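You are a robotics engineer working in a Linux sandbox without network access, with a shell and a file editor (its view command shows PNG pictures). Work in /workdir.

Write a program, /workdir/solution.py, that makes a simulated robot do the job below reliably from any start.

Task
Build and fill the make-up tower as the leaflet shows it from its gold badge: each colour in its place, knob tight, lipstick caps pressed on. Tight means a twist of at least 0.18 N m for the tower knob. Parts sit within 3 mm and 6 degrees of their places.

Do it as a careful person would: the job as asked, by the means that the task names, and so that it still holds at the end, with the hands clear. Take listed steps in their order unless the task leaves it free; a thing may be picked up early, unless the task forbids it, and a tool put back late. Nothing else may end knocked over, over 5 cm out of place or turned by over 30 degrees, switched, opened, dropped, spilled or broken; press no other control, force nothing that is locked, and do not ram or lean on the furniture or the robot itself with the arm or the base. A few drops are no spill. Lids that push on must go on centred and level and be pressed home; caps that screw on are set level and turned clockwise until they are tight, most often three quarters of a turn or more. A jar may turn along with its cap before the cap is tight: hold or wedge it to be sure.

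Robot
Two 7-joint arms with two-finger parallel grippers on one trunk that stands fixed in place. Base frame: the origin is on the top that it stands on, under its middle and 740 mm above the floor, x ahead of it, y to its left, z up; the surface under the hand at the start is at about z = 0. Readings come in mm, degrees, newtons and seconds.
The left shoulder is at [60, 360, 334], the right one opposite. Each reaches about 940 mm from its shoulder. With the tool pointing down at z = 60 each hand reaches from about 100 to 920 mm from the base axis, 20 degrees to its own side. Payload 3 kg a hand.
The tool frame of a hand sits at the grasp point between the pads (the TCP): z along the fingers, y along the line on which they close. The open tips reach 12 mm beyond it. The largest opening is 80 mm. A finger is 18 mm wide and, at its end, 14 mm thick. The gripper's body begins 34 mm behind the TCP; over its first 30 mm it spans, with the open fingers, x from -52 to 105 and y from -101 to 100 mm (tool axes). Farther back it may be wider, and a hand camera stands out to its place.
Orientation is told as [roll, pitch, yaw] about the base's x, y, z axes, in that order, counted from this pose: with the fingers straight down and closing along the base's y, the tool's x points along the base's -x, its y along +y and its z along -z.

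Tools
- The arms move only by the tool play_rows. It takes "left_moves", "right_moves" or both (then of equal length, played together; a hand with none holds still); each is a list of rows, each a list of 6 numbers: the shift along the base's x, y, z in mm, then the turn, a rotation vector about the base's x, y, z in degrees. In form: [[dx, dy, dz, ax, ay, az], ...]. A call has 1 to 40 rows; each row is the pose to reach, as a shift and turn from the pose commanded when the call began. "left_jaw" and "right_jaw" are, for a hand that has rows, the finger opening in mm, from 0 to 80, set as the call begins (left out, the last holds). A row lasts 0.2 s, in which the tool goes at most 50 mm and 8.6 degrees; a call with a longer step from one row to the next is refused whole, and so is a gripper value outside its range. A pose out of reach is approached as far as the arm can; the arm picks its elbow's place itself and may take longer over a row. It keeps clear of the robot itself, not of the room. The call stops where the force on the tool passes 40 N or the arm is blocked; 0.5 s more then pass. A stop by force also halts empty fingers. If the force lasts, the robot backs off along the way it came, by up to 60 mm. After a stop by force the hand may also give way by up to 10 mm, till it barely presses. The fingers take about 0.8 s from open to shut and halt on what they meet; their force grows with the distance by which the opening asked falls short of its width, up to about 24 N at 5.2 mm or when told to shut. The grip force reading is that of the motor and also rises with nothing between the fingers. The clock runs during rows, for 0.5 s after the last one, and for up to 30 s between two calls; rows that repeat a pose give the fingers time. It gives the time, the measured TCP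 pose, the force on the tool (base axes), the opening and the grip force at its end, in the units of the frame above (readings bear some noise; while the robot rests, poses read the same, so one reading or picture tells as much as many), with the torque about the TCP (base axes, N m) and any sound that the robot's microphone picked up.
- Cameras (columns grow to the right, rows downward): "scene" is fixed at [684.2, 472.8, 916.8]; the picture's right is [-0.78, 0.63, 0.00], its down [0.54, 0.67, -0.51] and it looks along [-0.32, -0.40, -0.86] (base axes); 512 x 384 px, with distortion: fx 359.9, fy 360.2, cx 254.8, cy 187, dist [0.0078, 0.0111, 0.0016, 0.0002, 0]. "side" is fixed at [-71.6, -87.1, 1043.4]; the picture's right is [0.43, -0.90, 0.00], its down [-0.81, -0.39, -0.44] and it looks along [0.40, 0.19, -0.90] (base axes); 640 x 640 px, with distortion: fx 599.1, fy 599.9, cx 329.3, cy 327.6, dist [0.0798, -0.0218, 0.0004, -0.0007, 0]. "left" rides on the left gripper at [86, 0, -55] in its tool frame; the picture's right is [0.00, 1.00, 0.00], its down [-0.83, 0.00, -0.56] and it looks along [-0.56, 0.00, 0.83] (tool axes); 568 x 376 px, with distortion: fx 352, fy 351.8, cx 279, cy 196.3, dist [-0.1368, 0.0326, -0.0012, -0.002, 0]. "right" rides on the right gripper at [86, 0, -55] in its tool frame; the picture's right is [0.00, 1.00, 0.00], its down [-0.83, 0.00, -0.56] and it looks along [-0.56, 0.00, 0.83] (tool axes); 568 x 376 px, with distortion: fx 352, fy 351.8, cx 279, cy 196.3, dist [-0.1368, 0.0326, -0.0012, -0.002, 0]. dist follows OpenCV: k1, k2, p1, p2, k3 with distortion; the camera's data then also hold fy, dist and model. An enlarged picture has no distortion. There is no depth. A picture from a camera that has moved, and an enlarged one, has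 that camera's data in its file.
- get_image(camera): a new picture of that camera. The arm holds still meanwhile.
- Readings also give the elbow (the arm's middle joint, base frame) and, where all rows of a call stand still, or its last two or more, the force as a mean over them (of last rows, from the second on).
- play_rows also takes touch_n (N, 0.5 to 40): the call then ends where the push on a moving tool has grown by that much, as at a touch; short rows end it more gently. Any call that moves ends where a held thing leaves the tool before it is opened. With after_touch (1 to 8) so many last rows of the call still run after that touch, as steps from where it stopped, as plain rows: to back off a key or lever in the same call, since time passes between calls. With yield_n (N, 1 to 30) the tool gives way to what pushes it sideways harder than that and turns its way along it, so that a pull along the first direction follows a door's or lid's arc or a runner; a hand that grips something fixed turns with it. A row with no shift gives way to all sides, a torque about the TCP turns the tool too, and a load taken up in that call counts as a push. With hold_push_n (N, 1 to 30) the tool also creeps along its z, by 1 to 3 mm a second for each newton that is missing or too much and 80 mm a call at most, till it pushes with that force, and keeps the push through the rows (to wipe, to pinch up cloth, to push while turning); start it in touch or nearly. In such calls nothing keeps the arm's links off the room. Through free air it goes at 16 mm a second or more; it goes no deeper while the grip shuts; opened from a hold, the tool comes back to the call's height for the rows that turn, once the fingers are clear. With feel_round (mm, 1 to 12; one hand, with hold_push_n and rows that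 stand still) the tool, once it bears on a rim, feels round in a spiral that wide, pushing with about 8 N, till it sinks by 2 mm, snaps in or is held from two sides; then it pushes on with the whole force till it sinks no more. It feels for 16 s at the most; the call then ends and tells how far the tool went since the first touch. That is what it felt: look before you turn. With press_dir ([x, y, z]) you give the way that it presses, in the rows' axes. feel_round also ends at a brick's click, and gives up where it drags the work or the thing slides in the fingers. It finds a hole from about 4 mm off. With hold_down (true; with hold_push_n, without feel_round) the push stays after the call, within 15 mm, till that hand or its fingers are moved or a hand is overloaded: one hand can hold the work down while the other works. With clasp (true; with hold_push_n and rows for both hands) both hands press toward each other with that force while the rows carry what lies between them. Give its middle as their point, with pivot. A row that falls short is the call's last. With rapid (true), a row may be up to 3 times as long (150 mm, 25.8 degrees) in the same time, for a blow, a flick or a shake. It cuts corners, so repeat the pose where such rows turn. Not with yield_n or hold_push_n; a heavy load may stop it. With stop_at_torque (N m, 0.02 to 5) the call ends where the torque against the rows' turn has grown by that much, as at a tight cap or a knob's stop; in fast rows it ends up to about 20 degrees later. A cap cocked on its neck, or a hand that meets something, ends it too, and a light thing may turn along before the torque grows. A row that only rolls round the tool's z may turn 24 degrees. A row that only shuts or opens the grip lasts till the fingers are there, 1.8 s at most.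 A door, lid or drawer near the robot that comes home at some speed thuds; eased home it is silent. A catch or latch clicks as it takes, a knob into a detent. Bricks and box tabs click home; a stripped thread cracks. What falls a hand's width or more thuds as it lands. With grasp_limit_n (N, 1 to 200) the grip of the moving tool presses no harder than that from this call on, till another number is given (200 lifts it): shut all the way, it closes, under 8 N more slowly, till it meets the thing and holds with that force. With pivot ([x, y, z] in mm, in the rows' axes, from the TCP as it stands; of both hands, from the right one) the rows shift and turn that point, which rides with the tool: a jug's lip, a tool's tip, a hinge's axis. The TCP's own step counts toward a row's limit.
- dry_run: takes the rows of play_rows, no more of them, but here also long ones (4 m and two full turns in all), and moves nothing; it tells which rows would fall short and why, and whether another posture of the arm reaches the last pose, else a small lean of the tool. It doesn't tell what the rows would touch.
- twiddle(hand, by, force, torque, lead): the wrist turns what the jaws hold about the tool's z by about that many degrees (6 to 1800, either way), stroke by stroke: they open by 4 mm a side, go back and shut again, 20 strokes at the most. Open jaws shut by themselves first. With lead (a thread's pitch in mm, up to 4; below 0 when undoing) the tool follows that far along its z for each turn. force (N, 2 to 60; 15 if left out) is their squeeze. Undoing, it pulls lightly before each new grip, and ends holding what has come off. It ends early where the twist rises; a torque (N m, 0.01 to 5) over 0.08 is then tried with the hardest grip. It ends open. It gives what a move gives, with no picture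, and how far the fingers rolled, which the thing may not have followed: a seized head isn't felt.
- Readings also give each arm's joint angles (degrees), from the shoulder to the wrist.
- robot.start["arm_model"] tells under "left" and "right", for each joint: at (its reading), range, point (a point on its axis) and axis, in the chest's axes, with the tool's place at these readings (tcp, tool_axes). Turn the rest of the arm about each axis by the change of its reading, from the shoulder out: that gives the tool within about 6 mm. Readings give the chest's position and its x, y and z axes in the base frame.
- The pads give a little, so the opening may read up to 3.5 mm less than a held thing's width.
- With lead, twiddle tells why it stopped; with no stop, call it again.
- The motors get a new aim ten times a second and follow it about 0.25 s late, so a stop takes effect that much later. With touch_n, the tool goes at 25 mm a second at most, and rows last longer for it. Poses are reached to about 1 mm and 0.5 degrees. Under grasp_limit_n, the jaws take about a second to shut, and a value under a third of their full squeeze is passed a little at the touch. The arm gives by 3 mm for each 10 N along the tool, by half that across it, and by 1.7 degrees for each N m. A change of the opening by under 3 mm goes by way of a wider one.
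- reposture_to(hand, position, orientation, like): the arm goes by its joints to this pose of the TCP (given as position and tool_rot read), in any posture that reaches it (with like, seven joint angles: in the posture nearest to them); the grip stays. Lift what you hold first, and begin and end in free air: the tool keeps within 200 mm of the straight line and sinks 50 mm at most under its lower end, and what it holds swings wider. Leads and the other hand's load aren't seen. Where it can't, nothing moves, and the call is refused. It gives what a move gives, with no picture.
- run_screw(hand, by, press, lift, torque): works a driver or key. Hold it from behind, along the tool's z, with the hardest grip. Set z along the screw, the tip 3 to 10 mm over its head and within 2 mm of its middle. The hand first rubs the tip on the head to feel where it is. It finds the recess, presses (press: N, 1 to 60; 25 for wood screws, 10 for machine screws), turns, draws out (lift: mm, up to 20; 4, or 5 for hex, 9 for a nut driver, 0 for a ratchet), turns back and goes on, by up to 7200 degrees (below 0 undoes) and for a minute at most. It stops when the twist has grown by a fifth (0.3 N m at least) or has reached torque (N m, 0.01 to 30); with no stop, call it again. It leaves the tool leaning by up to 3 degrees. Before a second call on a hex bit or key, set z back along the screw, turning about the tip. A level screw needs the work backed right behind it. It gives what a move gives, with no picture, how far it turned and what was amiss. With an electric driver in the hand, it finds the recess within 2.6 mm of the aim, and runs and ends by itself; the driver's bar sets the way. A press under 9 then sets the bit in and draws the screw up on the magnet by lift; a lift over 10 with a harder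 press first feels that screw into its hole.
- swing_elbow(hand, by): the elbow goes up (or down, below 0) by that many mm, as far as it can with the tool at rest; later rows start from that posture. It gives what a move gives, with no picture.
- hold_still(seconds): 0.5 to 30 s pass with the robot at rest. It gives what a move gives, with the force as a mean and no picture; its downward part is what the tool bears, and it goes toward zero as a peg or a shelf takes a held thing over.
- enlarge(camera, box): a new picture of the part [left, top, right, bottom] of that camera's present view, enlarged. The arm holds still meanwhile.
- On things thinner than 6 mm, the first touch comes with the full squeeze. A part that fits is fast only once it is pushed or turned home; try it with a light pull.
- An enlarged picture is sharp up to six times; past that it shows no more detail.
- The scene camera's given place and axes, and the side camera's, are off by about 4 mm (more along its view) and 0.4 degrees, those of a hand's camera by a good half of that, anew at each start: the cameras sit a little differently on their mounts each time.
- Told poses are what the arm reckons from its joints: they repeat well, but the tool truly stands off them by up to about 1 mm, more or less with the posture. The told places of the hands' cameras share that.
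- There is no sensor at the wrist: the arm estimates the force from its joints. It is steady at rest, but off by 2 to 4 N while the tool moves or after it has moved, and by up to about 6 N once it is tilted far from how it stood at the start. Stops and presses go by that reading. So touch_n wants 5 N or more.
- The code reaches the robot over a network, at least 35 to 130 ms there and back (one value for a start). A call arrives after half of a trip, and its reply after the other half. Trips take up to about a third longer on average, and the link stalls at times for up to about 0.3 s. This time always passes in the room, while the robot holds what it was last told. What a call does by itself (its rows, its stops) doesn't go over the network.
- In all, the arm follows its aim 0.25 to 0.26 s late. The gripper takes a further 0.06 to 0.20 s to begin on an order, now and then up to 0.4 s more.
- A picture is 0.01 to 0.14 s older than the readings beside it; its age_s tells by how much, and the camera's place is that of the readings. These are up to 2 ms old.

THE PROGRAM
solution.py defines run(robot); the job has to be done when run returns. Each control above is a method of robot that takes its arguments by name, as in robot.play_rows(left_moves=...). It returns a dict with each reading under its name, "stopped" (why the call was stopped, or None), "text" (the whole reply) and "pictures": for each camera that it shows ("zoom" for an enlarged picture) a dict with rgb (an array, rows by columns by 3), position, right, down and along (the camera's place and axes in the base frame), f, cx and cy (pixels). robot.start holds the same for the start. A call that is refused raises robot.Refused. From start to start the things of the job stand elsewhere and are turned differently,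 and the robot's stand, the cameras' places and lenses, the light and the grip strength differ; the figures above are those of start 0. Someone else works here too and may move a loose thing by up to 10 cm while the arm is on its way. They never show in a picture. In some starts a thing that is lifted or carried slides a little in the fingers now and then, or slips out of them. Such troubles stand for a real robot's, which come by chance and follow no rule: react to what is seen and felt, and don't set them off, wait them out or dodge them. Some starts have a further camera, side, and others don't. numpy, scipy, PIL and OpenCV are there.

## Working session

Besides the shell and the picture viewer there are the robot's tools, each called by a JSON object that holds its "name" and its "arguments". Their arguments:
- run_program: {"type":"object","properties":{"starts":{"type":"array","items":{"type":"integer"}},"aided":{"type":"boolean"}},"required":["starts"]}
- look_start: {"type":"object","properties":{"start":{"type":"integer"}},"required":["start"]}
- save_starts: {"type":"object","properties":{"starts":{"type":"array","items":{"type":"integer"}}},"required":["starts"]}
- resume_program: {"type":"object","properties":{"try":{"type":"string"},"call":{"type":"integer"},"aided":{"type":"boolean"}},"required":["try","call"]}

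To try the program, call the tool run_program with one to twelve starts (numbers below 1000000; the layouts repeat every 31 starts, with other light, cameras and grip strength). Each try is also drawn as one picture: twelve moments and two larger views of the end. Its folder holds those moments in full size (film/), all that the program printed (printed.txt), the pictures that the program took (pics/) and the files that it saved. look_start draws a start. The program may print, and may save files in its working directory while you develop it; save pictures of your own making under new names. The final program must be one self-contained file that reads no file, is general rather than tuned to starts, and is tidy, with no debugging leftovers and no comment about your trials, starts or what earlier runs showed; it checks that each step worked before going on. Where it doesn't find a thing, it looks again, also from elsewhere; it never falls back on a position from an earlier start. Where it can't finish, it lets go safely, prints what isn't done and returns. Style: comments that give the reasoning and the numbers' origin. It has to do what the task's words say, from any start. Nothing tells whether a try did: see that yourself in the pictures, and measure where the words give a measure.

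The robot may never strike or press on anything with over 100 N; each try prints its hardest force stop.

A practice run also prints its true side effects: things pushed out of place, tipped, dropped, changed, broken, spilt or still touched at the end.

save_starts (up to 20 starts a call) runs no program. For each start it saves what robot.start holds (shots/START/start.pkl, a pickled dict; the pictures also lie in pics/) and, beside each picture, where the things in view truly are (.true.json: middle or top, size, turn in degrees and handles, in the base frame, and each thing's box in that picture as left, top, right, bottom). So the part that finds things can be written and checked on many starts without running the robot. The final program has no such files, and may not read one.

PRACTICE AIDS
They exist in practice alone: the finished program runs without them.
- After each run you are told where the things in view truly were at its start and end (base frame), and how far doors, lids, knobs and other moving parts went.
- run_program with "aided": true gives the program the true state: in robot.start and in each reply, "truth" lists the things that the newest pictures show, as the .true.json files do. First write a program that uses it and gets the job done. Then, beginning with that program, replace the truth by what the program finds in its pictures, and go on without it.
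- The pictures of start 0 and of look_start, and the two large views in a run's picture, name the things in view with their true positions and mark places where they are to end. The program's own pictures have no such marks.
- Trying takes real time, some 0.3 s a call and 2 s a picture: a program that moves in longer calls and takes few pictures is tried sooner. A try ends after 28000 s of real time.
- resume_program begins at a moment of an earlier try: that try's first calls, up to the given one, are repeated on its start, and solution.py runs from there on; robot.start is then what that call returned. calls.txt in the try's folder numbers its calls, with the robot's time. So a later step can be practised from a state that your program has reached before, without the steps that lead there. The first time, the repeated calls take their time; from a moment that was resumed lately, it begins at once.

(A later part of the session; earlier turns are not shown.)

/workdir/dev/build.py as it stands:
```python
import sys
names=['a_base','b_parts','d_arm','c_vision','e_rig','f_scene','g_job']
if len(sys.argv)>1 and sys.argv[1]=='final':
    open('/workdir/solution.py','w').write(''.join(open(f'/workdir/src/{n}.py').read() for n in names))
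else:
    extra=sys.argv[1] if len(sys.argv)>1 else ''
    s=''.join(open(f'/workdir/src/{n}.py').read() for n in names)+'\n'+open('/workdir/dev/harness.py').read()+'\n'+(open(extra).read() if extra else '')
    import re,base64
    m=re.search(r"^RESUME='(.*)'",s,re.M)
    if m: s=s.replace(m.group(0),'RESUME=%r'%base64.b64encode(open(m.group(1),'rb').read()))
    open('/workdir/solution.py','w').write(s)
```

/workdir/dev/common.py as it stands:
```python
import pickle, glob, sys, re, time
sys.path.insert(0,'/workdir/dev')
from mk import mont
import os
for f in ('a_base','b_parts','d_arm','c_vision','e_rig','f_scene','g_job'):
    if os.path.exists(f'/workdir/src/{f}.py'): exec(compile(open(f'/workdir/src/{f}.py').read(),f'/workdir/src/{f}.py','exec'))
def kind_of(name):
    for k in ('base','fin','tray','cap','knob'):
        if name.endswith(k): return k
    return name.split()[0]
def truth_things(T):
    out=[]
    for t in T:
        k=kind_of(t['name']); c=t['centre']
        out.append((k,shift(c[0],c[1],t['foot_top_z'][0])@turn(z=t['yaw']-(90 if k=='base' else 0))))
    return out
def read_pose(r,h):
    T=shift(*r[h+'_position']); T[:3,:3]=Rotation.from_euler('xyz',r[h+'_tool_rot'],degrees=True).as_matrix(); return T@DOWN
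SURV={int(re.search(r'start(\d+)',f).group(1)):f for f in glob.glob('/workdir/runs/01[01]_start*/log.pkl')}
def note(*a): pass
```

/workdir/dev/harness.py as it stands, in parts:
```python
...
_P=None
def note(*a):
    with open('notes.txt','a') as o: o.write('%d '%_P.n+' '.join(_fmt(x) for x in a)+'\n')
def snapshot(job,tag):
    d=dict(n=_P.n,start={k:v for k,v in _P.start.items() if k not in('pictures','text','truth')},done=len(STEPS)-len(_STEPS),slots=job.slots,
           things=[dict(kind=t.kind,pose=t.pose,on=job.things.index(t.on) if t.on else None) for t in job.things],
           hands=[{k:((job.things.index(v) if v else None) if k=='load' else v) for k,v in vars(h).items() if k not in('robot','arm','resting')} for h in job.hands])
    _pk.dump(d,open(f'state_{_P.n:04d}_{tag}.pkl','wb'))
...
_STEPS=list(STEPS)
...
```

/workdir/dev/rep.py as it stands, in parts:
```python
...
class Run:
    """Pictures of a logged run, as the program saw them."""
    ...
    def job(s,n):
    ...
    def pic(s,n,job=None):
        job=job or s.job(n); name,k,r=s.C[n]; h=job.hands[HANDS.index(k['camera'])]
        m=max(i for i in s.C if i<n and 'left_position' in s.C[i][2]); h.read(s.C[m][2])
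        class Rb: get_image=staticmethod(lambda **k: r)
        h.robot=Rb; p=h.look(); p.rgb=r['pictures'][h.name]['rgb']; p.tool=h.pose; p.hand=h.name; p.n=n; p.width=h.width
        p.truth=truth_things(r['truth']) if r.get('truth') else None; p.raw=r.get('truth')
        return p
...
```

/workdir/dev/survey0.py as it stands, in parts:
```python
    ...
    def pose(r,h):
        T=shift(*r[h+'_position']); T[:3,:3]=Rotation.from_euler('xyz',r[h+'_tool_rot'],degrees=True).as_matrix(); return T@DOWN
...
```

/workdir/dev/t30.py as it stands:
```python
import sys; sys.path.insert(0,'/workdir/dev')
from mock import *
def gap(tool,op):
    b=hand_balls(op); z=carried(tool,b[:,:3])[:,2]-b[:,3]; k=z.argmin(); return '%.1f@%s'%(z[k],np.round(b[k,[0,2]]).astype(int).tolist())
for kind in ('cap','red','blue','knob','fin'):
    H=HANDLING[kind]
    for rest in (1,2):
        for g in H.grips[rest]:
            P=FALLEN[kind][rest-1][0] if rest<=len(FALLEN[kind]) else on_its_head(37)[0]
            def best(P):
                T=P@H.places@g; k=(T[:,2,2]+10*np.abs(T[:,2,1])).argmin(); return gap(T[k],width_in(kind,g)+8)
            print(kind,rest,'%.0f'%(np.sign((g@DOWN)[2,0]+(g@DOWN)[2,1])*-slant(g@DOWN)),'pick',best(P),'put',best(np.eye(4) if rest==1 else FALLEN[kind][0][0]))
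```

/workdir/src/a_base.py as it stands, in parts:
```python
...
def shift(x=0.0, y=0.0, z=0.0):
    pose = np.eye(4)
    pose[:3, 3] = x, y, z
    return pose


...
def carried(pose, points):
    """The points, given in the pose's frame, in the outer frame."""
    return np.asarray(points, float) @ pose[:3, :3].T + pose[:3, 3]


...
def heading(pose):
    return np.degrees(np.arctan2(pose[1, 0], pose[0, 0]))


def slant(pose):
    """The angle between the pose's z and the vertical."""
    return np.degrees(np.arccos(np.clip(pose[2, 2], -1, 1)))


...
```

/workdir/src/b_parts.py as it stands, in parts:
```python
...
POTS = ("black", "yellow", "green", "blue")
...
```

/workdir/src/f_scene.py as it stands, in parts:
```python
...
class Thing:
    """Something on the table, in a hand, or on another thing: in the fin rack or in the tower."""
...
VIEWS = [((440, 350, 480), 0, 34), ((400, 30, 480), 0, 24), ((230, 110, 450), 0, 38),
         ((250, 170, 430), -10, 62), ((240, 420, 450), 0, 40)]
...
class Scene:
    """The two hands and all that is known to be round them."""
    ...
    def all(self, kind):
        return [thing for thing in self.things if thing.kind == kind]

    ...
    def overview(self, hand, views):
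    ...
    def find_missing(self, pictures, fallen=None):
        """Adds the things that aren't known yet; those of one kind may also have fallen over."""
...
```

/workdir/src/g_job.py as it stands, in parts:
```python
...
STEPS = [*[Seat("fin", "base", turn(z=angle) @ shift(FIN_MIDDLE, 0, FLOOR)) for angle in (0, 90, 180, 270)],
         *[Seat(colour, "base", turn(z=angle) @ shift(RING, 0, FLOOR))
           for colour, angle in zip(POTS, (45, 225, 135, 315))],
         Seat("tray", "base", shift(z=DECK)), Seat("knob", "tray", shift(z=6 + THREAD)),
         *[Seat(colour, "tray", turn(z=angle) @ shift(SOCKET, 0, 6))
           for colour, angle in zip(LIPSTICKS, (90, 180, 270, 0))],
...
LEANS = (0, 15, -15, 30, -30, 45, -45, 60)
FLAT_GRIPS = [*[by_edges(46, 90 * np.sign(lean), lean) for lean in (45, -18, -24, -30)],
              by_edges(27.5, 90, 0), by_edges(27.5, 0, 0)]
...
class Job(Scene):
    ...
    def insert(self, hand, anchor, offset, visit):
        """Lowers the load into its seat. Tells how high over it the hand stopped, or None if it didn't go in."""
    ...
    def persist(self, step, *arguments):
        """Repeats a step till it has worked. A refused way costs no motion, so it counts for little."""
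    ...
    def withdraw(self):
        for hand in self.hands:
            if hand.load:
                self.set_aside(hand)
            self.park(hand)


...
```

```bash
cd /workdir; sed -i 's/by_edges(46, 90 \* np.sign(lean), lean)/by_edges(46, -90 * np.sign(lean), lean)/' src/g_job.py; export OMP_NUM_THREADS=1; python3 dev/t30.py | grep "^fin"; (timeout 560 python3 dev/t29.py "[('fin',0)]" > /tmp/a.txt 2>&1 &) ; cat > dev/t31.py <<'EOF'
import sys; sys.path.insert(0,'/workdir/dev')
from rep import *
import common
def f(v): return '%.2f<%.0f %.0f s%.0f h%.0f>'%(v[0],*carried(v[1],[0,0,{'fin':27.5,'cap':18.5,'knob':18}.get(K,16.5 if K in POTS else 32)])[:2],slant(v[1]),heading(v[1]))
for pat in ('026_start8','026_start12'):
    R=Run(pat); L=[l.split() for l in open(R.d+'/notes.txt')]; job=R.job(10**6); first=pickle.load(open(glob.glob(R.d+'/state*end.pkl')[0],'rb'))
    groups=[]
    for l in L:
        if l[1]=='FELL': groups.append((l[2],[int(l[0])]))
        if l[1]=='VIEW': groups[-1][1].append(int(l[0]))
    for K,ns in groups:
        P=[R.pic(n,job) for n in ns]; T=[t for t in P[-1].raw if K in t['name'].split()]
        c=P[-1].camera[:3,3]+P[-1].camera[:3,2]*P[-1].camera[2,3]/-P[-1].camera[2,2]
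        all_=list(job.things); th=min(job.all(K),key=lambda t:np.linalg.norm(t.pose[:2,3]-c[:2])); job.things.remove(th)
        got=[]; common.note=lambda k,v=None,*a: got.append(v) if k==K else None; t0=time.time()
        job.find_missing(P,K); job.things=all_
        T=sorted(T,key=lambda t:np.linalg.norm(np.array(t['centre'][:2])-c[:2]))[:1]
        print(pat,K,ns,[(t['centre'],t['tilt'],t['yaw']) for t in T],*[f(v) for v in got[0]],'%.0fs'%(time.time()-t0),flush=True)
EOF
python3 dev/t31.py; cat /tmp/a.txt
```

```text
fin 1 -45 pick 1.4@[-7, 10] put 9.2@[88, -64]
fin 1 72 pick 1.1@[7, 10] put 5.7@[-39, -57]
fin 1 66 pick 1.2@[7, 10] put 14.2@[-39, -57]
fin 1 60 pick 1.3@[7, 10] put 22.9@[-39, -57]
fin 1 90 pick 0.6@[-7, 10] put -27.5@[-39, -57]
fin 1 90 pick 0.6@[-7, 10] put -74.5@[0, -72]
026_start8 fin [42, 46, 49] [([462.0, 479.0, 2.0], 90, 90.0)] 0.96<463 479 s90 h-90> 0.18<487 479 s0 h91> 0.05<214 650 s0 h1> 3s
026_start8 fin [63, 66, 69] [([482.0, -500.0, 2.0], 90, 90.0)] 0.97<482 -501 s90 h90> 0.16<490 -468 s0 h-0> 0.00<198 -674 s90 h1> 3s
026_start8 cap [81, 84, 88] [([135.0, -69.0, 19.0], 0, 166.0)] 0.88<215 -572 s0 h1> 0.41<208 -580 s90 h-39> 0.23<-74 -606 s90 h179> 2s
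026_start8 cap [101, 104, 107] [([308.0, 401.0, 10.0], 90, 136.0)] 0.83<509 69 s0 h0> 0.83<509 69 s0 h0> 0.83<509 69 s0 h0> 3s
026_start8 cap [121, 124, 127] [([465.0, -393.0, 10.0], 90, -153.0)] 0.90<214 -573 s0 h0> 0.76<210 -581 s90 h-24> 0.27<567 -53 s90 h137> 2s
026_start8 cap [139, 142, 145] [([465.0, -393.0, 10.0], 90, -153.0)] 0.87<271 -465 s90 h-7> 0.84<215 -573 s0 h1> 0.64<273 -457 s0 h0> 3s
026_start8 purple [157, 160, 163] [([204.0, -203.0, 10.0], 90, 179.0)] 0.78<205 -204 s90 h180> 0.25<209 -234 s0 h0> 0.21<205 -224 s0 h-0> 1s
026_start8 red [176, 179, 182] [([350.0, -260.0, 32.0], 0, 78.0)] 0.66<351 -260 s0 h1> 0.30<537 -84 s0 h0> 0.30<537 -84 s0 h0> 3s
026_start8 pink [194, 197, 200] [([413.0, -181.0, 32.0], 0, -15.0)] 0.72<413 -182 s0 h0> 0.72<413 -182 s0 h0> 0.29<425 -202 s90 h30> 2s
026_start8 knob [212, 215, 218] [] 0.88<431 -120 s0 h1> 0.77<432 -120 s180 h1> 0.70<244 -460 s90 h173> 3s
026_start8 yellow [232, 236, 239] [([364.0, -283.0, 17.0], 0, 120.0)] 0.93<364 -284 s0 h-0> 0.23<245 -445 s0 h0> 0.20<203 -578 s0 h0> 2s
026_start8 black [252, 255, 258] [([397.0, -313.0, 19.0], 89, -1.0)] 0.67<396 -316 s90 h156> 0.43<388 -314 s0 h0> 0.42<64 -37 s0 h-0> 6s
026_start8 tray [271, 275, 278] [([359.0, 381.0, 21.0], 11, -96.0)] 0.04<275 631 s0 h46> 0.03<898 375 s0 h72> 0.01<-19 215 s0 h41> 2s
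026_start12 fin [45, 49, 52] [([512.0, 401.0, 2.0], 90, 90.0)] 0.95<512 400 s90 h-90> 0.04<192 476 s90 h-0> 0.01<635 481 s0 h46> 4s
026_start12 fin [65, 69, 74] [([325.0, 499.0, -738.0], 90, 88.0)] 0.01<560 486 s0 h1> 0.01<591 502 s90 h-90> 3s
026_start12 cap [87, 91, 94] [([469.0, 387.0, 12.0], 95, 110.0)] 0.85<469 386 s90 h105> 0.53<297 183 s90 h-47> 0.47<308 186 s0 h-0> 3s
026_start12 purple [137, 140] [([213.0, 361.0, 32.0], 0, -6.0)] 1s
026_start12 red [155, 158, 161] [([462.0, 560.0, 32.0], 0, -168.0)] 0.19<529 403 s90 h-1> 0.05<494 424 s0 h-0> 0.04<489 435 s0 h-0> 1s
026_start12 pink [174, 178, 181] [([319.0, 78.0, 32.0], 0, -143.0)] 0.68<319 77 s0 h0> 0.67<319 77 s0 h0> 0.28<306 57 s90 h-32> 1s
026_start12 knob [193, 198, 202] [] 0.82<415 -120 s0 h1> 0.72<415 -120 s180 h1> 0.44<409 -124 s90 h117> 3s
026_start12 yellow [214, 218] [([212.0, 351.0, 19.0], 89, 52.0)] 0.02<156 431 s90 h-177> 0.01<-24 261 s90 h-85> 0.01<168 459 s180 h0> 2s
026_start12 black [230, 234, 238] [([218.0, 164.0, 17.0], 180, -3.0)] 0.72<218 164 s180 h1> 0.61<73 -245 s0 h-0> 0.55<521 67 s90 h-55> 4s
026_start12 tray [250, 255, 258] [([319.0, 302.0, 11.0], 0, 91.0)] 0.72<318 303 s0 h1> 0.19<641 -152 s0 h38> 0.02<-4 115 s0 h18> 3s
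fin 0 S-45 S-45 S-45 S60 X(5 261 94 c48) S60 S60 S60 S-45 S-45 S66 S72 S-45 S72 S-45 S60 S60 S-45 S66 S-45 22
```

```bash
cd /workdir; ls runs/026_start8/*.pkl; cat > dev/x7.py <<'EOF'
RESUME='/workdir/runs/026_start8/state_0300_end.pkl'
def tr(k): return [(t['centre'],t['yaw'],t['tilt']) for t in _P.last.get('truth',[]) if k in t['name'].split()]
_rel=Job.release; _go=Scene.go
def _release(self,hand,op):
    k=hand.load.kind if hand.load else None; p=hand.load.pose if hand.load else None
    if k: note('before release',p,[t for t in tr(k) if np.hypot(*(np.array(t[0][:2])-p[:2,3]))<70])
    t=_rel(self,hand,op)
    if k: note('after release',[t for t in tr(k) if np.hypot(*(np.array(t[0][:2])-p[:2,3]))<70])
    return t
Job.release=_release
def main(job):
    for h in job.hands: h.load=None
    keep=[t for t in job.things if t.kind in('base','leaflet','fin rack','wooden rack','green','blue','orange') or t.on]
    job.things=keep
    rack=job.all('fin rack')[0]
    job.things.append(Thing('tray',shift(359,381,8)))
    P=[p for h in job.hands for p in job.overview(h,VIEWS)]
    for k in ('fin','yellow','purple','red','pink','cap','knob','black'):
        job.things=[t for t in job.things if t in keep or t.kind=='tray']; job.find_missing(P,k); keep+=job.all(k)
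    note('KNOWN',[(t.kind,t.pose) for t in job.things])
    snapshot(job,'known')
    try: 
        for seat in STEPS[:8]: job.persist(job.install,seat); _STEPS.pop(0); note('DONE',seat.kind)
    except Trouble as t: note('STOPPED',t)
    job.withdraw(); snapshot(job,'end')
EOF
python3 dev/build.py dev/x7.py
```

```text
runs/026_start8/calls.pkl
runs/026_start8/state_0300_end.pkl
```

{"name": "resume_program", "arguments": {"try": "026_start8", "call": 300, "aided": true}}

```text
start 8: the program ran to its end; ended at 1000 s after 325 calls; force stops 0; side effects: none; picture: runs/027_start8/film.png
truly, at the start (base frame, mm): make-up tower base middle [375.0, 15.0, 45.0], turned -172.0 degrees; divider fin middle [256.0, 170.0, 32.0], turned -73.0 degrees; blue night cream pot middle [264.0, 478.0, 17.0], turned -44.0 degrees; red lipstick middle [527.0, -22.0, 32.0], turned 45.0 degrees; divider fin middle [288.0, 179.0, 32.0], turned -73.0 degrees; green clay mask pot middle [159.0, 78.0, 17.0], turned -27.0 degrees; pink lipstick middle [536.0, -85.0, 32.0], turned -14.0 degrees; divider fin middle [321.0, 189.0, 32.0], turned -73.0 degrees; yellow lip butter pot middle [96.0, 154.0, 17.0], turned -168.0 degrees; purple lipstick middle [431.0, -262.0, 32.0], turned 148.0 degrees; divider fin middle [353.0, 199.0, 32.0], turned -73.0 degrees; black eye gel pot middle [213.0, 407.0, 17.0], turned -155.0 degrees; orange lipstick middle [549.0, -207.0, 32.0], turned -154.0 degrees; lipstick tray middle [483.0, 221.0, 11.0], turned -152.0 degrees; gold lipstick cap middle [507.0, 71.0, 19.0], turned 166.0 degrees; gold lipstick cap middle [135.0, -69.0, 19.0], turned 166.0 degrees
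truly, at the end (base frame, mm): make-up tower base middle [375.0, 15.0, 45.0], turned -172.0 degrees; divider fin middle [327.0, 8.0, 42.0], turned -172.0 degrees; blue night cream pot middle [264.0, 478.0, 17.0], turned -44.0 degrees; red lipstick middle [347.0, -256.0, 32.0], turned 75.0 degrees; divider fin middle [369.0, 63.0, 42.0], turned -82.0 degrees; green clay mask pot middle [159.0, 78.0, 17.0], turned -27.0 degrees; pink lipstick middle [413.0, -181.0, 32.0], turned -15.0 degrees; divider fin middle [264.0, 172.0, 18.0], turned -72.0 degrees; yellow lip butter pot middle [353.0, -285.0, 17.0], turned 125.0 degrees; purple lipstick middle [204.0, -203.0, 10.0], turned 179.0 degrees; divider fin middle [382.0, -31.0, 42.0], turned -82.0 degrees; black eye gel pot middle [397.0, -313.0, 19.0], turned -1.0 degrees; orange lipstick middle [549.0, -207.0, 32.0], turned -154.0 degrees; lipstick tray middle [359.0, 381.0, 21.0], turned -96.0 degrees; gold lipstick cap middle [465.0, -393.0, 10.0], turned -153.0 degrees; gold lipstick cap middle [306.0, 402.0, 10.0], turned 136.0 degrees
```

```bash
cd /workdir; grep -v -E "^[0-9]+ (tower|locate base|sits|wooden|tray|orange|red|pink|purple|knob|black|cap|yellow) " runs/027_start8/notes.txt | cut -c1-230 | head -90
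```

```text
321 fin [[0.95 <455.3 -502.1 1.5|89.6 s90.0>] [0.95 <435.2 479.9 1.5|90.1 s90.0>] [0.34 <455.2 -488.9 0.0|90.6>] [0.05 <436.8 479.5 0.0|90.1>]]
321 KNOWN [[leaflet <596.0 8.0 0.0|0.0>] [base <375.3 14.8 0.0|98.2>] [fin rack <305.0 184.9 0.0|107.4>] [fin <288.7 179.8 4.0|107.4>] [fin <256.3 169.6 4.0|107.4>] [wooden rack <260.5 -241.6 0.0|90.0>] [green <159.6 78.1 0.0|1.1>
321 plan directly fin right <288.7 179.8 4.0|107.4> 0.00 3.5 1.02 11 [0.00 0.00 1.00]
325 locate fin [-0.40 -0.37 0.22 0.00 0.00 -0.50] 0.82
327 locate fin [-0.04 0.07 0.37 0.00 0.00 0.06] 0.81
329 grasp None 2.60 [0.11 -0.31 0.00 0.03 -0.10 -0.07] [-1.70 -1.40 1.80]
336 down True [0.26 -0.23 0.14 0.19 0.06 0.05] [-0.30 -1.20 2.20] None
336 before release <368.9 63.0 14.1|98.0 s0.2> [[[369.0 63.0 42.0] -82.0 0]]
338 after release [[[369.0 63.0 42.0] -82.0 0]]
339 DONE fin
339 plan directly fin right <256.3 169.6 4.0|107.4> 0.00 1.04 1.10 17 [0.00 0.00 1.00]
343 locate fin [-0.60 0.01 0.21 0.00 0.00 -0.46] 0.72
345 locate fin [-0.01 0.05 0.32 0.00 0.00 0.06] 0.77
347 grasp None 2.60 [0.22 0.21 0.30 -0.22 0.04 0.09] [-2.10 1.40 1.90]
354 down True [-0.16 0.33 0.21 -0.15 0.12 -0.19] [-0.80 -1.60 1.10] None
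354 before release <327.8 8.5 14.2|7.7 s0.2> [[[327.0 8.0 42.0] -172.0 0] [[369.0 63.0 42.0] -82.0 0]]
356 after release [[[327.0 8.0 42.0] -172.0 0] [[369.0 63.0 42.0] -82.0 0]]
357 DONE fin
357 plan by_a_spot fin left <435.2 479.9 1.5|90.1 s90.0> 45.0 7.4 2.50 80 [0.71 0.00 0.71]
361 locate fin [-0.24 -1.03 0.17 -0.00 0.00 0.00] 0.84
363 locate fin [0.01 -0.01 0.15 0.00 -0.00 -0.01] 0.97
365 grasp None 66.6 [-0.05 -0.06 -0.35 0.14 0.10 0.15] [2.20 -1.40 0.90]
366 ASIDE
371 aside [0.17 -0.35 0.41 -0.08 0.11 -0.01]
371 before release <288.4 179.1 4.4|-73.0 s0.1> [[[289.0 179.0 32.0] -73.0 0]]
373 after release [[[287.0 179.0 32.0] -73.0 4]]
373 plan directly fin right <288.3 179.5 4.0|-73.0> 0.00 1.04 1.27 17 [0.00 0.00 1.00]
379 locate fin [-3.3 -1.39 0.21 0.00 0.00 -0.14] 0.52
381 locate fin [-0.05 -0.10 0.49 0.00 0.00 -0.11] 0.30
383 grasp None 2.60 [-0.23 0.38 0.30 0.19 0.06 0.09] [-0.60 -0.70 0.60]
390 down True [-0.12 0.54 0.22 0.04 0.01 -0.02] [-1.00 -0.70 1.30] None
390 before release <382.1 -31.2 14.2|98.0> [[[327.0 8.0 42.0] -172.0 0] [[382.0 -31.0 42.0] -82.0 0]]
392 after release [[[327.0 8.0 42.0] -172.0 0] [[382.0 -31.0 42.0] -82.0 0]]
393 DONE fin
393 plan by_a_spot fin right <455.3 -502.1 1.5|89.6 s90.0> 45.0 7.4 2.86 80 [0.71 -0.00 0.71]
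396 locate fin [-0.40 1.12 0.31 0.00 0.00 0.21] 0.97
398 locate fin [-0.02 0.00 0.51 0.00 -0.00 -0.03] 0.98
400 grasp None 66.6 [0.28 -0.39 -0.25 -0.07 0.00 0.18] [-1.50 0.70 0.80]
401 ASIDE
406 aside [0.44 0.24 12.7 0.14 -0.17 0.11]
406 before release <288.9 179.8 16.6|-72.9 s0.2> [[[289.0 180.0 44.0] -73.0 0]]
408 after release [[[264.0 172.0 18.0] -72.0 90]]
408 plan directly fin right <288.3 179.5 4.0|-73.0> 0.00 1.04 0.85 17 [0.00 0.00 1.00]
412 locate fin [-4.4 -14.6 0.00 0.00 0.00 0.90] 0.19
412 TROUBLE Lost("the fin isn't where it was")
414 UNTWIST right [49.0 -55.7 -31.2 120.1 -27.2 109.1 20.7] [-14.2 -40.8 -0.50 122.1 -0.30 98.8 -14.6] None
425 again fin rack [3.2 -8.4 0.00 0.00 0.00 4.6] 0.20
447 again fin rack [-13.6 2.24 0.00 0.00 0.00 -12.0] 0.19
479 again fin rack [10.6 -2.51 0.00 0.00 0.00 -0.01] 0.14
479 TROUBLE Trouble("the fin rack wasn't found again")
479 plan directly fin right <283.9 164.9 4.0|-72.1> 0.00 1.04 0.85 17 [0.00 0.00 1.00]
483 locate fin [-1.01 -3.3 0.00 0.00 0.00 0.00] 0.18
483 TROUBLE Lost("the fin isn't where it was")
495 again fin rack [3.1 -8.7 0.00 0.00 0.00 4.7] 0.21
517 again fin rack [2.01 5.5 0.00 0.00 0.00 0.30] 0.18
549 again fin rack [-6.3 -15.1 0.00 0.00 0.00 1.35] 0.21
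549 TROUBLE Trouble("the fin rack wasn't found again")
549 plan directly fin right <282.9 161.6 4.0|-72.1> 0.00 1.04 0.85 17 [0.00 0.00 1.00]
553 locate fin [0.11 -1.02 -0.00 0.00 0.00 -0.11] 0.17
553 TROUBLE Lost("the fin isn't where it was")
565 again fin rack [3.5 -8.5 0.00 0.00 0.00 4.9] 0.23
578 UNTWIST left [47.2 -54.6 -30.7 120.0 -26.1 108.5 19.3] [-14.2 -40.9 -0.40 122.1 -0.30 98.8 -14.5] None
588 again fin rack [2.96 5.7 0.00 0.00 0.00 0.30] 0.18
620 again fin rack [9.6 7.6 0.00 0.00 0.00 0.16] 0.26
620 still there fin 0.31
620 plan directly fin right <292.7 168.1 4.0|-72.1> 0.00 1.04 0.85 17 [0.00 0.00 1.00]
624 locate fin [-7.9 -5.9 0.00 0.00 0.00 0.02] 0.18
624 TROUBLE Lost("the fin isn't where it was")
624 STOPPED the fin isn't where it was
625 END real 825 in calls 732 sim 999.5 cpu 85
```

```bash
cd /workdir; ls; ls src dev; wc -l src/*; cat dev/build.py
```

```text
dev
pics
runs
shots
solution.py
src
start0
dev:
__pycache__
blind.py
build.py
calls.py
col.py
common.py
dev
dims.py
f_job_old.py
g1.pkl
g2.pkl
g_job_v1.py
harness.py
k0.py
k1.py
layouts.pkl
lib0.py
m.png
m2.png
m2.py
m3.py
m4.py
m5.py
meas.py
mk.py
mklay.py
mkstate.py
mock.py
mont.py
ov.py
rep.py
room.py
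runs
see.py
state.pkl
survey0.py
t1.py
t10.py
t11.py
t12.py
t13.py
t14.py
t15.py
t16.py
t17.py
t18.py
t19.py
t2.py
t20.py
t21.py
t22.py
t23.py
t24.py
t25.py
t26.py
t27.py
t28.py
t29.py
t3.py
t30.py
t31.py
t4.py
t5.py
t6.py
t7.py
t8.py
t9.py
tr.py
x1.py
x2.py
x3.py
x4.py
x5.py
x6.py
x7.py
xc.py

src:
a_base.py
b_parts.py
c_vision.py
d_arm.py
e_rig.py
f_scene.py
g_job.py
  180 src/a_base.py
   48 src/b_parts.py
  399 src/c_vision.py
  136 src/d_arm.py
  183 src/e_rig.py
  341 src/f_scene.py
  478 src/g_job.py
 1765 total
import sys
names=['a_base','b_parts','d_arm','c_vision','e_rig','f_scene','g_job']
if len(sys.argv)>1 and sys.argv[1]=='final':
    open('/workdir/solution.py','w').write(''.join(open(f'/workdir/src/{n}.py').read() for n in names))
else:
    extra=sys.argv[1] if len(sys.argv)>1 else ''
    s=''.join(open(f'/workdir/src/{n}.py').read() for n in names)+'\n'+open('/workdir/dev/harness.py').read()+'\n'+(open(extra).read() if extra else '')
    import re,base64
    m=re.search(r"^RESUME='(.*)'",s,re.M)
    if m: s=s.replace(m.group(0),'RESUME=%r'%base64.b64encode(open(m.group(1),'rb').read()))
    open('/workdir/solution.py','w').write(s)
```

```bash
cd /workdir; cat src/a_base.py src/b_parts.py
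```

```text
"""Builds and fills the make-up tower with two arms and their hand cameras."""
import itertools
from collections import namedtuple
from contextlib import suppress
from copy import copy

import cv2
import numpy as np
from scipy.spatial.transform import Rotation

HANDS = ("left", "right")


class Trouble(Exception):
    """A step did not work out; whoever catches it tries again or gives up."""


class OutOfReach(Trouble):
    """A way was turned down before the arm moved."""


class Lost(Trouble):
    """A thing is no longer where it was."""

    def __init__(self, thing):
        super().__init__(f"the {NAMES.get(thing.kind, thing.kind)} isn't where it was")
        self.thing = thing


# ---------------------------------------------------------------- poses and solids
# Poses are 4 x 4 matrices. Lengths are in mm, angles in degrees.

def shift(x=0.0, y=0.0, z=0.0):
    pose = np.eye(4)
    pose[:3, 3] = x, y, z
    return pose


def turn(x=0.0, y=0.0, z=0.0):
    """The turn by this rotation vector."""
    pose = np.eye(4)
    pose[:3, :3] = Rotation.from_rotvec([x, y, z], degrees=True).as_matrix()
    return pose


def inverse(pose):
    return np.linalg.inv(pose)


def carried(pose, points):
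    """The points, given in the pose's frame, in the outer frame."""
    return np.asarray(points, float) @ pose[:3, :3].T + pose[:3, 3]


def difference(start, goal):
    """Shift and rotation vector from start to goal, in the outer axes."""
    spin = Rotation.from_matrix(goal[:3, :3] @ start[:3, :3].T)
    return np.r_[goal[:3, 3] - start[:3, 3], spin.as_rotvec(degrees=True)]


def nudged(pose, change):
    """The counterpart of difference: the pose after that shift and turn."""
    moved = turn(*change[3:]) @ pose
    moved[:3, 3] = pose[:3, 3] + change[:3]
    return moved


def heading(pose):
    return np.degrees(np.arctan2(pose[1, 0], pose[0, 0]))


def slant(pose):
    """The angle between the pose's z and the vertical."""
    return np.degrees(np.arccos(np.clip(pose[2, 2], -1, 1)))


def apart(a, b):
    """The level distance between two poses."""
    return np.linalg.norm(a[:2, 3] - b[:2, 3])


def lies(pose):
    return 45 < slant(pose) < 135


def alike(a, b):
    return apart(a, b) < 8 and abs(slant(a) - slant(b)) < 45


def unit(vectors):
    return vectors / (np.linalg.norm(vectors, axis=-1, keepdims=True) + 1e-12)


# A box, or a cylinder along its z. A cylinder may have a bore and a rounded upper edge.
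Solid = namedtuple("Solid", "pose half paint round bore fillet", defaults=(False, 0.0, 0.0))


def cylinder(radius, low, high, paint=None, x=0.0, y=0.0, bore=0.0, fillet=0.0):
    half = np.array([radius, radius, (high - low) / 2])
    return Solid(shift(x, y, (low + high) / 2), half, paint, True, bore, fillet)


def box(xs, ys, zs, paint=None):
    spans = np.array([xs, ys, zs], float)
    return Solid(shift(*spans.mean(1)), np.abs(spans[:, 1] - spans[:, 0]) / 2, paint)


def placed(pose, solids):
    return [solid._replace(pose=pose @ solid.pose) for solid in solids]


def fourfold(solids):
    return [solid for k in range(4) for solid in placed(turn(z=90 * k), solids)]


def distance(points, solid):
    """From each point to the solid's surface, below zero inside it."""
    local = (points - solid.pose[:3, 3]) @ solid.pose[:3, :3]
    if solid.round:
        radius = np.hypot(local[..., 0], local[..., 1])
        wall = np.maximum(radius - solid.half[0], solid.bore - radius if solid.bore else -np.inf)
        out = np.stack([wall, np.abs(local[..., 2]) - solid.half[2]], -1)
    else:
        out = np.abs(local) - solid.half
    return np.linalg.norm(np.maximum(out, 0), axis=-1) + np.minimum(out.max(-1), 0)


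def clearance(centres, radii, solids, enough=40.0):
    """The least gap between balls (the last but one axis) and solids, up to `enough`."""
    gap = np.full(centres.shape[:-2], enough)
    each = centres.reshape(-1, *centres.shape[-2:])
    low, high = each.min(0) - radii[:, None] - enough, each.max(0) + radii[:, None] + enough
    for solid in solids:
        extent = np.abs(solid.pose[:3, :3]) @ solid.half
        middle = solid.pose[:3, 3]
        near = ((middle + extent > low) & (middle - extent < high)).all(1)
        if near.any():
            gap = np.minimum(gap, (distance(centres[..., near, :], solid) - radii[near]).min(-1))
    return gap


def round_span(start, rays, radius):
    """Where rays enter and leave an endless cylinder about the z axis."""
    square = rays[:, 0] ** 2 + rays[:, 1] ** 2 + 1e-12
    middle = -(rays[:, :2] @ start[:2]) / square
    half = middle ** 2 - (start[:2] @ start[:2] - radius ** 2) / square
    half = np.where(half > 0, np.sqrt(np.abs(half)), -np.inf)
    return middle - half, middle + half


def cast(origin, rays, solids):
    """For each ray, the number of the first solid that it meets (or -1) and the normal there."""
    depth, which = np.full(len(rays), np.inf), np.full(len(rays), -1)
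    normals = np.tile([0.0, 0.0, 1.0], (len(rays), 1))
    for number, solid in enumerate(solids):
        towards = solid.pose[:3, 3] - origin
        along = rays @ towards
        near = np.flatnonzero(towards @ towards - along * np.abs(along) < solid.half @ solid.half)
        if not len(near):
            continue
        start, local = -towards @ solid.pose[:3, :3], rays[near] @ solid.pose[:3, :3] + 1e-12
        enter = (-np.sign(local) * solid.half - start) / local
        leave = (np.sign(local) * solid.half - start) / local
        if solid.round:
            enter[:, 1] = -np.inf
            enter[:, 0], leave[:, 0] = round_span(start, local, solid.half[0])
        face, first, last = enter.argmax(1), enter.max(1), leave.min(1)
        normal = -np.eye(3)[face] * np.sign(local)
        if solid.round:
            inside = np.zeros(len(near), bool)
            if solid.bore:
                opens, closes = round_span(start, local, solid.bore)
                inside = (opens < first) & (first < closes)
                first = np.where(inside, closes, first)
            outward = unit((start + np.clip(first, 0, 1e4)[:, None] * local) * [1, 1, 0])
            normal = np.where(inside[:, None], -outward, np.where(face[:, None] == 0, outward, normal))
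        hit = (0 < first) & (first < last) & (first < depth[near])
        depth[near[hit]], which[near[hit]] = first[hit], number
        normals[near[hit]] = normal[hit] @ solid.pose[:3, :3].T
    return which, normals, depth


# ---------------------------------------------------------------- the things
# Sizes are measured in close pictures. Each thing's frame lies at the middle of its foot.

POTS = ("black", "yellow", "green", "blue")
LIPSTICKS = ("purple", "pink", "orange", "red")
NAMES = {**{colour: colour + " pot" for colour in POTS}, **{colour: colour + " lipstick" for colour in LIPSTICKS}}
FLOOR, DECK = 14.0, 70.0  # the heights on which the fins and pots, and the tray, come to rest
RING, SOCKET, FIN_MIDDLE = 53.2, 40.1, 48.0  # distances from the tower's axis

JAR = [cylinder(15, 0, 3), cylinder(18.8, 3, 23, "white")]  # a pot without its lid; the foot is rounded
SHAPES = {
    "base": [cylinder(83, 0, FLOOR, "white"), cylinder(87, 1.4, 24.2, "white", bore=83),
             box((-13, 13), (-13, 13), (FLOOR, DECK), "white"), box((-8, 8), (-8, 8), (DECK, 74.6), "white"),
             cylinder(3, 74.6, 90, "gold"),
             *fourfold([cylinder(23, FLOOR, 19, "white", RING / 2 ** 0.5, RING / 2 ** 0.5, bore=20.3),
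                        *[box((13, 19), (1.75 * side, 4.75 * side), (FLOOR, 66), "white") for side in (-1, 1)],
                        *[box((76, 83), (1.75 * side, 4.75 * side), (FLOOR, 26), "white") for side in (-1, 1)]])],
    "fin": [box((-34, 34), (-1.5, 1.5), (0, 55), "fin")],
    "tray": [cylinder(57.1, 0.8, 5.6, "white", bore=11.9),
             *fourfold([box((8.35, 12), (-12, 12), (0.8, 5.6), "white"),
                        cylinder(13.9, 5.6, 22, "white", SOCKET, bore=11.3)])],
    "knob": [cylinder(12.5, 0, 3.5, "gold"), cylinder(8, 3.5, 18, "gold"), cylinder(13, 18, 36, "gold", fillet=2.5)],
    "cap": [cylinder(10.3, 0, 37, "gold", fillet=0.5)],
    **{colour: [*JAR, cylinder(19.6, 23, 33, colour, fillet=1.5)] for colour in POTS},
    **{colour: [cylinder(10, 0, 34, colour), cylinder(7.5, 34, 52, "gold"), cylinder(6, 52, 62, colour, fillet=4)]
       for colour in LIPSTICKS},
    "black": [*JAR, cylinder(19.6, 23, 32.9, "black", fillet=1.5), cylinder(19.6, 32.9, 33, "shine", fillet=1.5)],
    "leaflet": placed(turn(y=-60), [box((0, 300), (-215, 215), (-6, 6))]),
    "fin rack": [box((-20, 20), (-60, 60), (0, 15), "dark wood")],
    "wooden rack": [box((-95, 95), (-22, 22), (0, 15), "wood")],
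}


def on_its_side(radius, length):
    return [turn(z=yaw) @ shift(z=radius) @ turn(x=90) @ shift(z=-length / 2) for yaw in range(0, 360, 8)]


def on_its_head(length):
    return [shift(z=length) @ turn(x=180)]


# The further ways in which a thing may rest after a fall. A cap on its head has its upright outline.
FALLEN = {"fin": [on_its_side(1.5, 55)], "cap": [on_its_side(10.3, 37)],
          "knob": [on_its_side(12.8, 36), on_its_head(36)],
          **{colour: [on_its_side(19.2, 33), on_its_head(33)] for colour in POTS},
          **{colour: [on_its_side(10, 62)] for colour in LIPSTICKS}}
```

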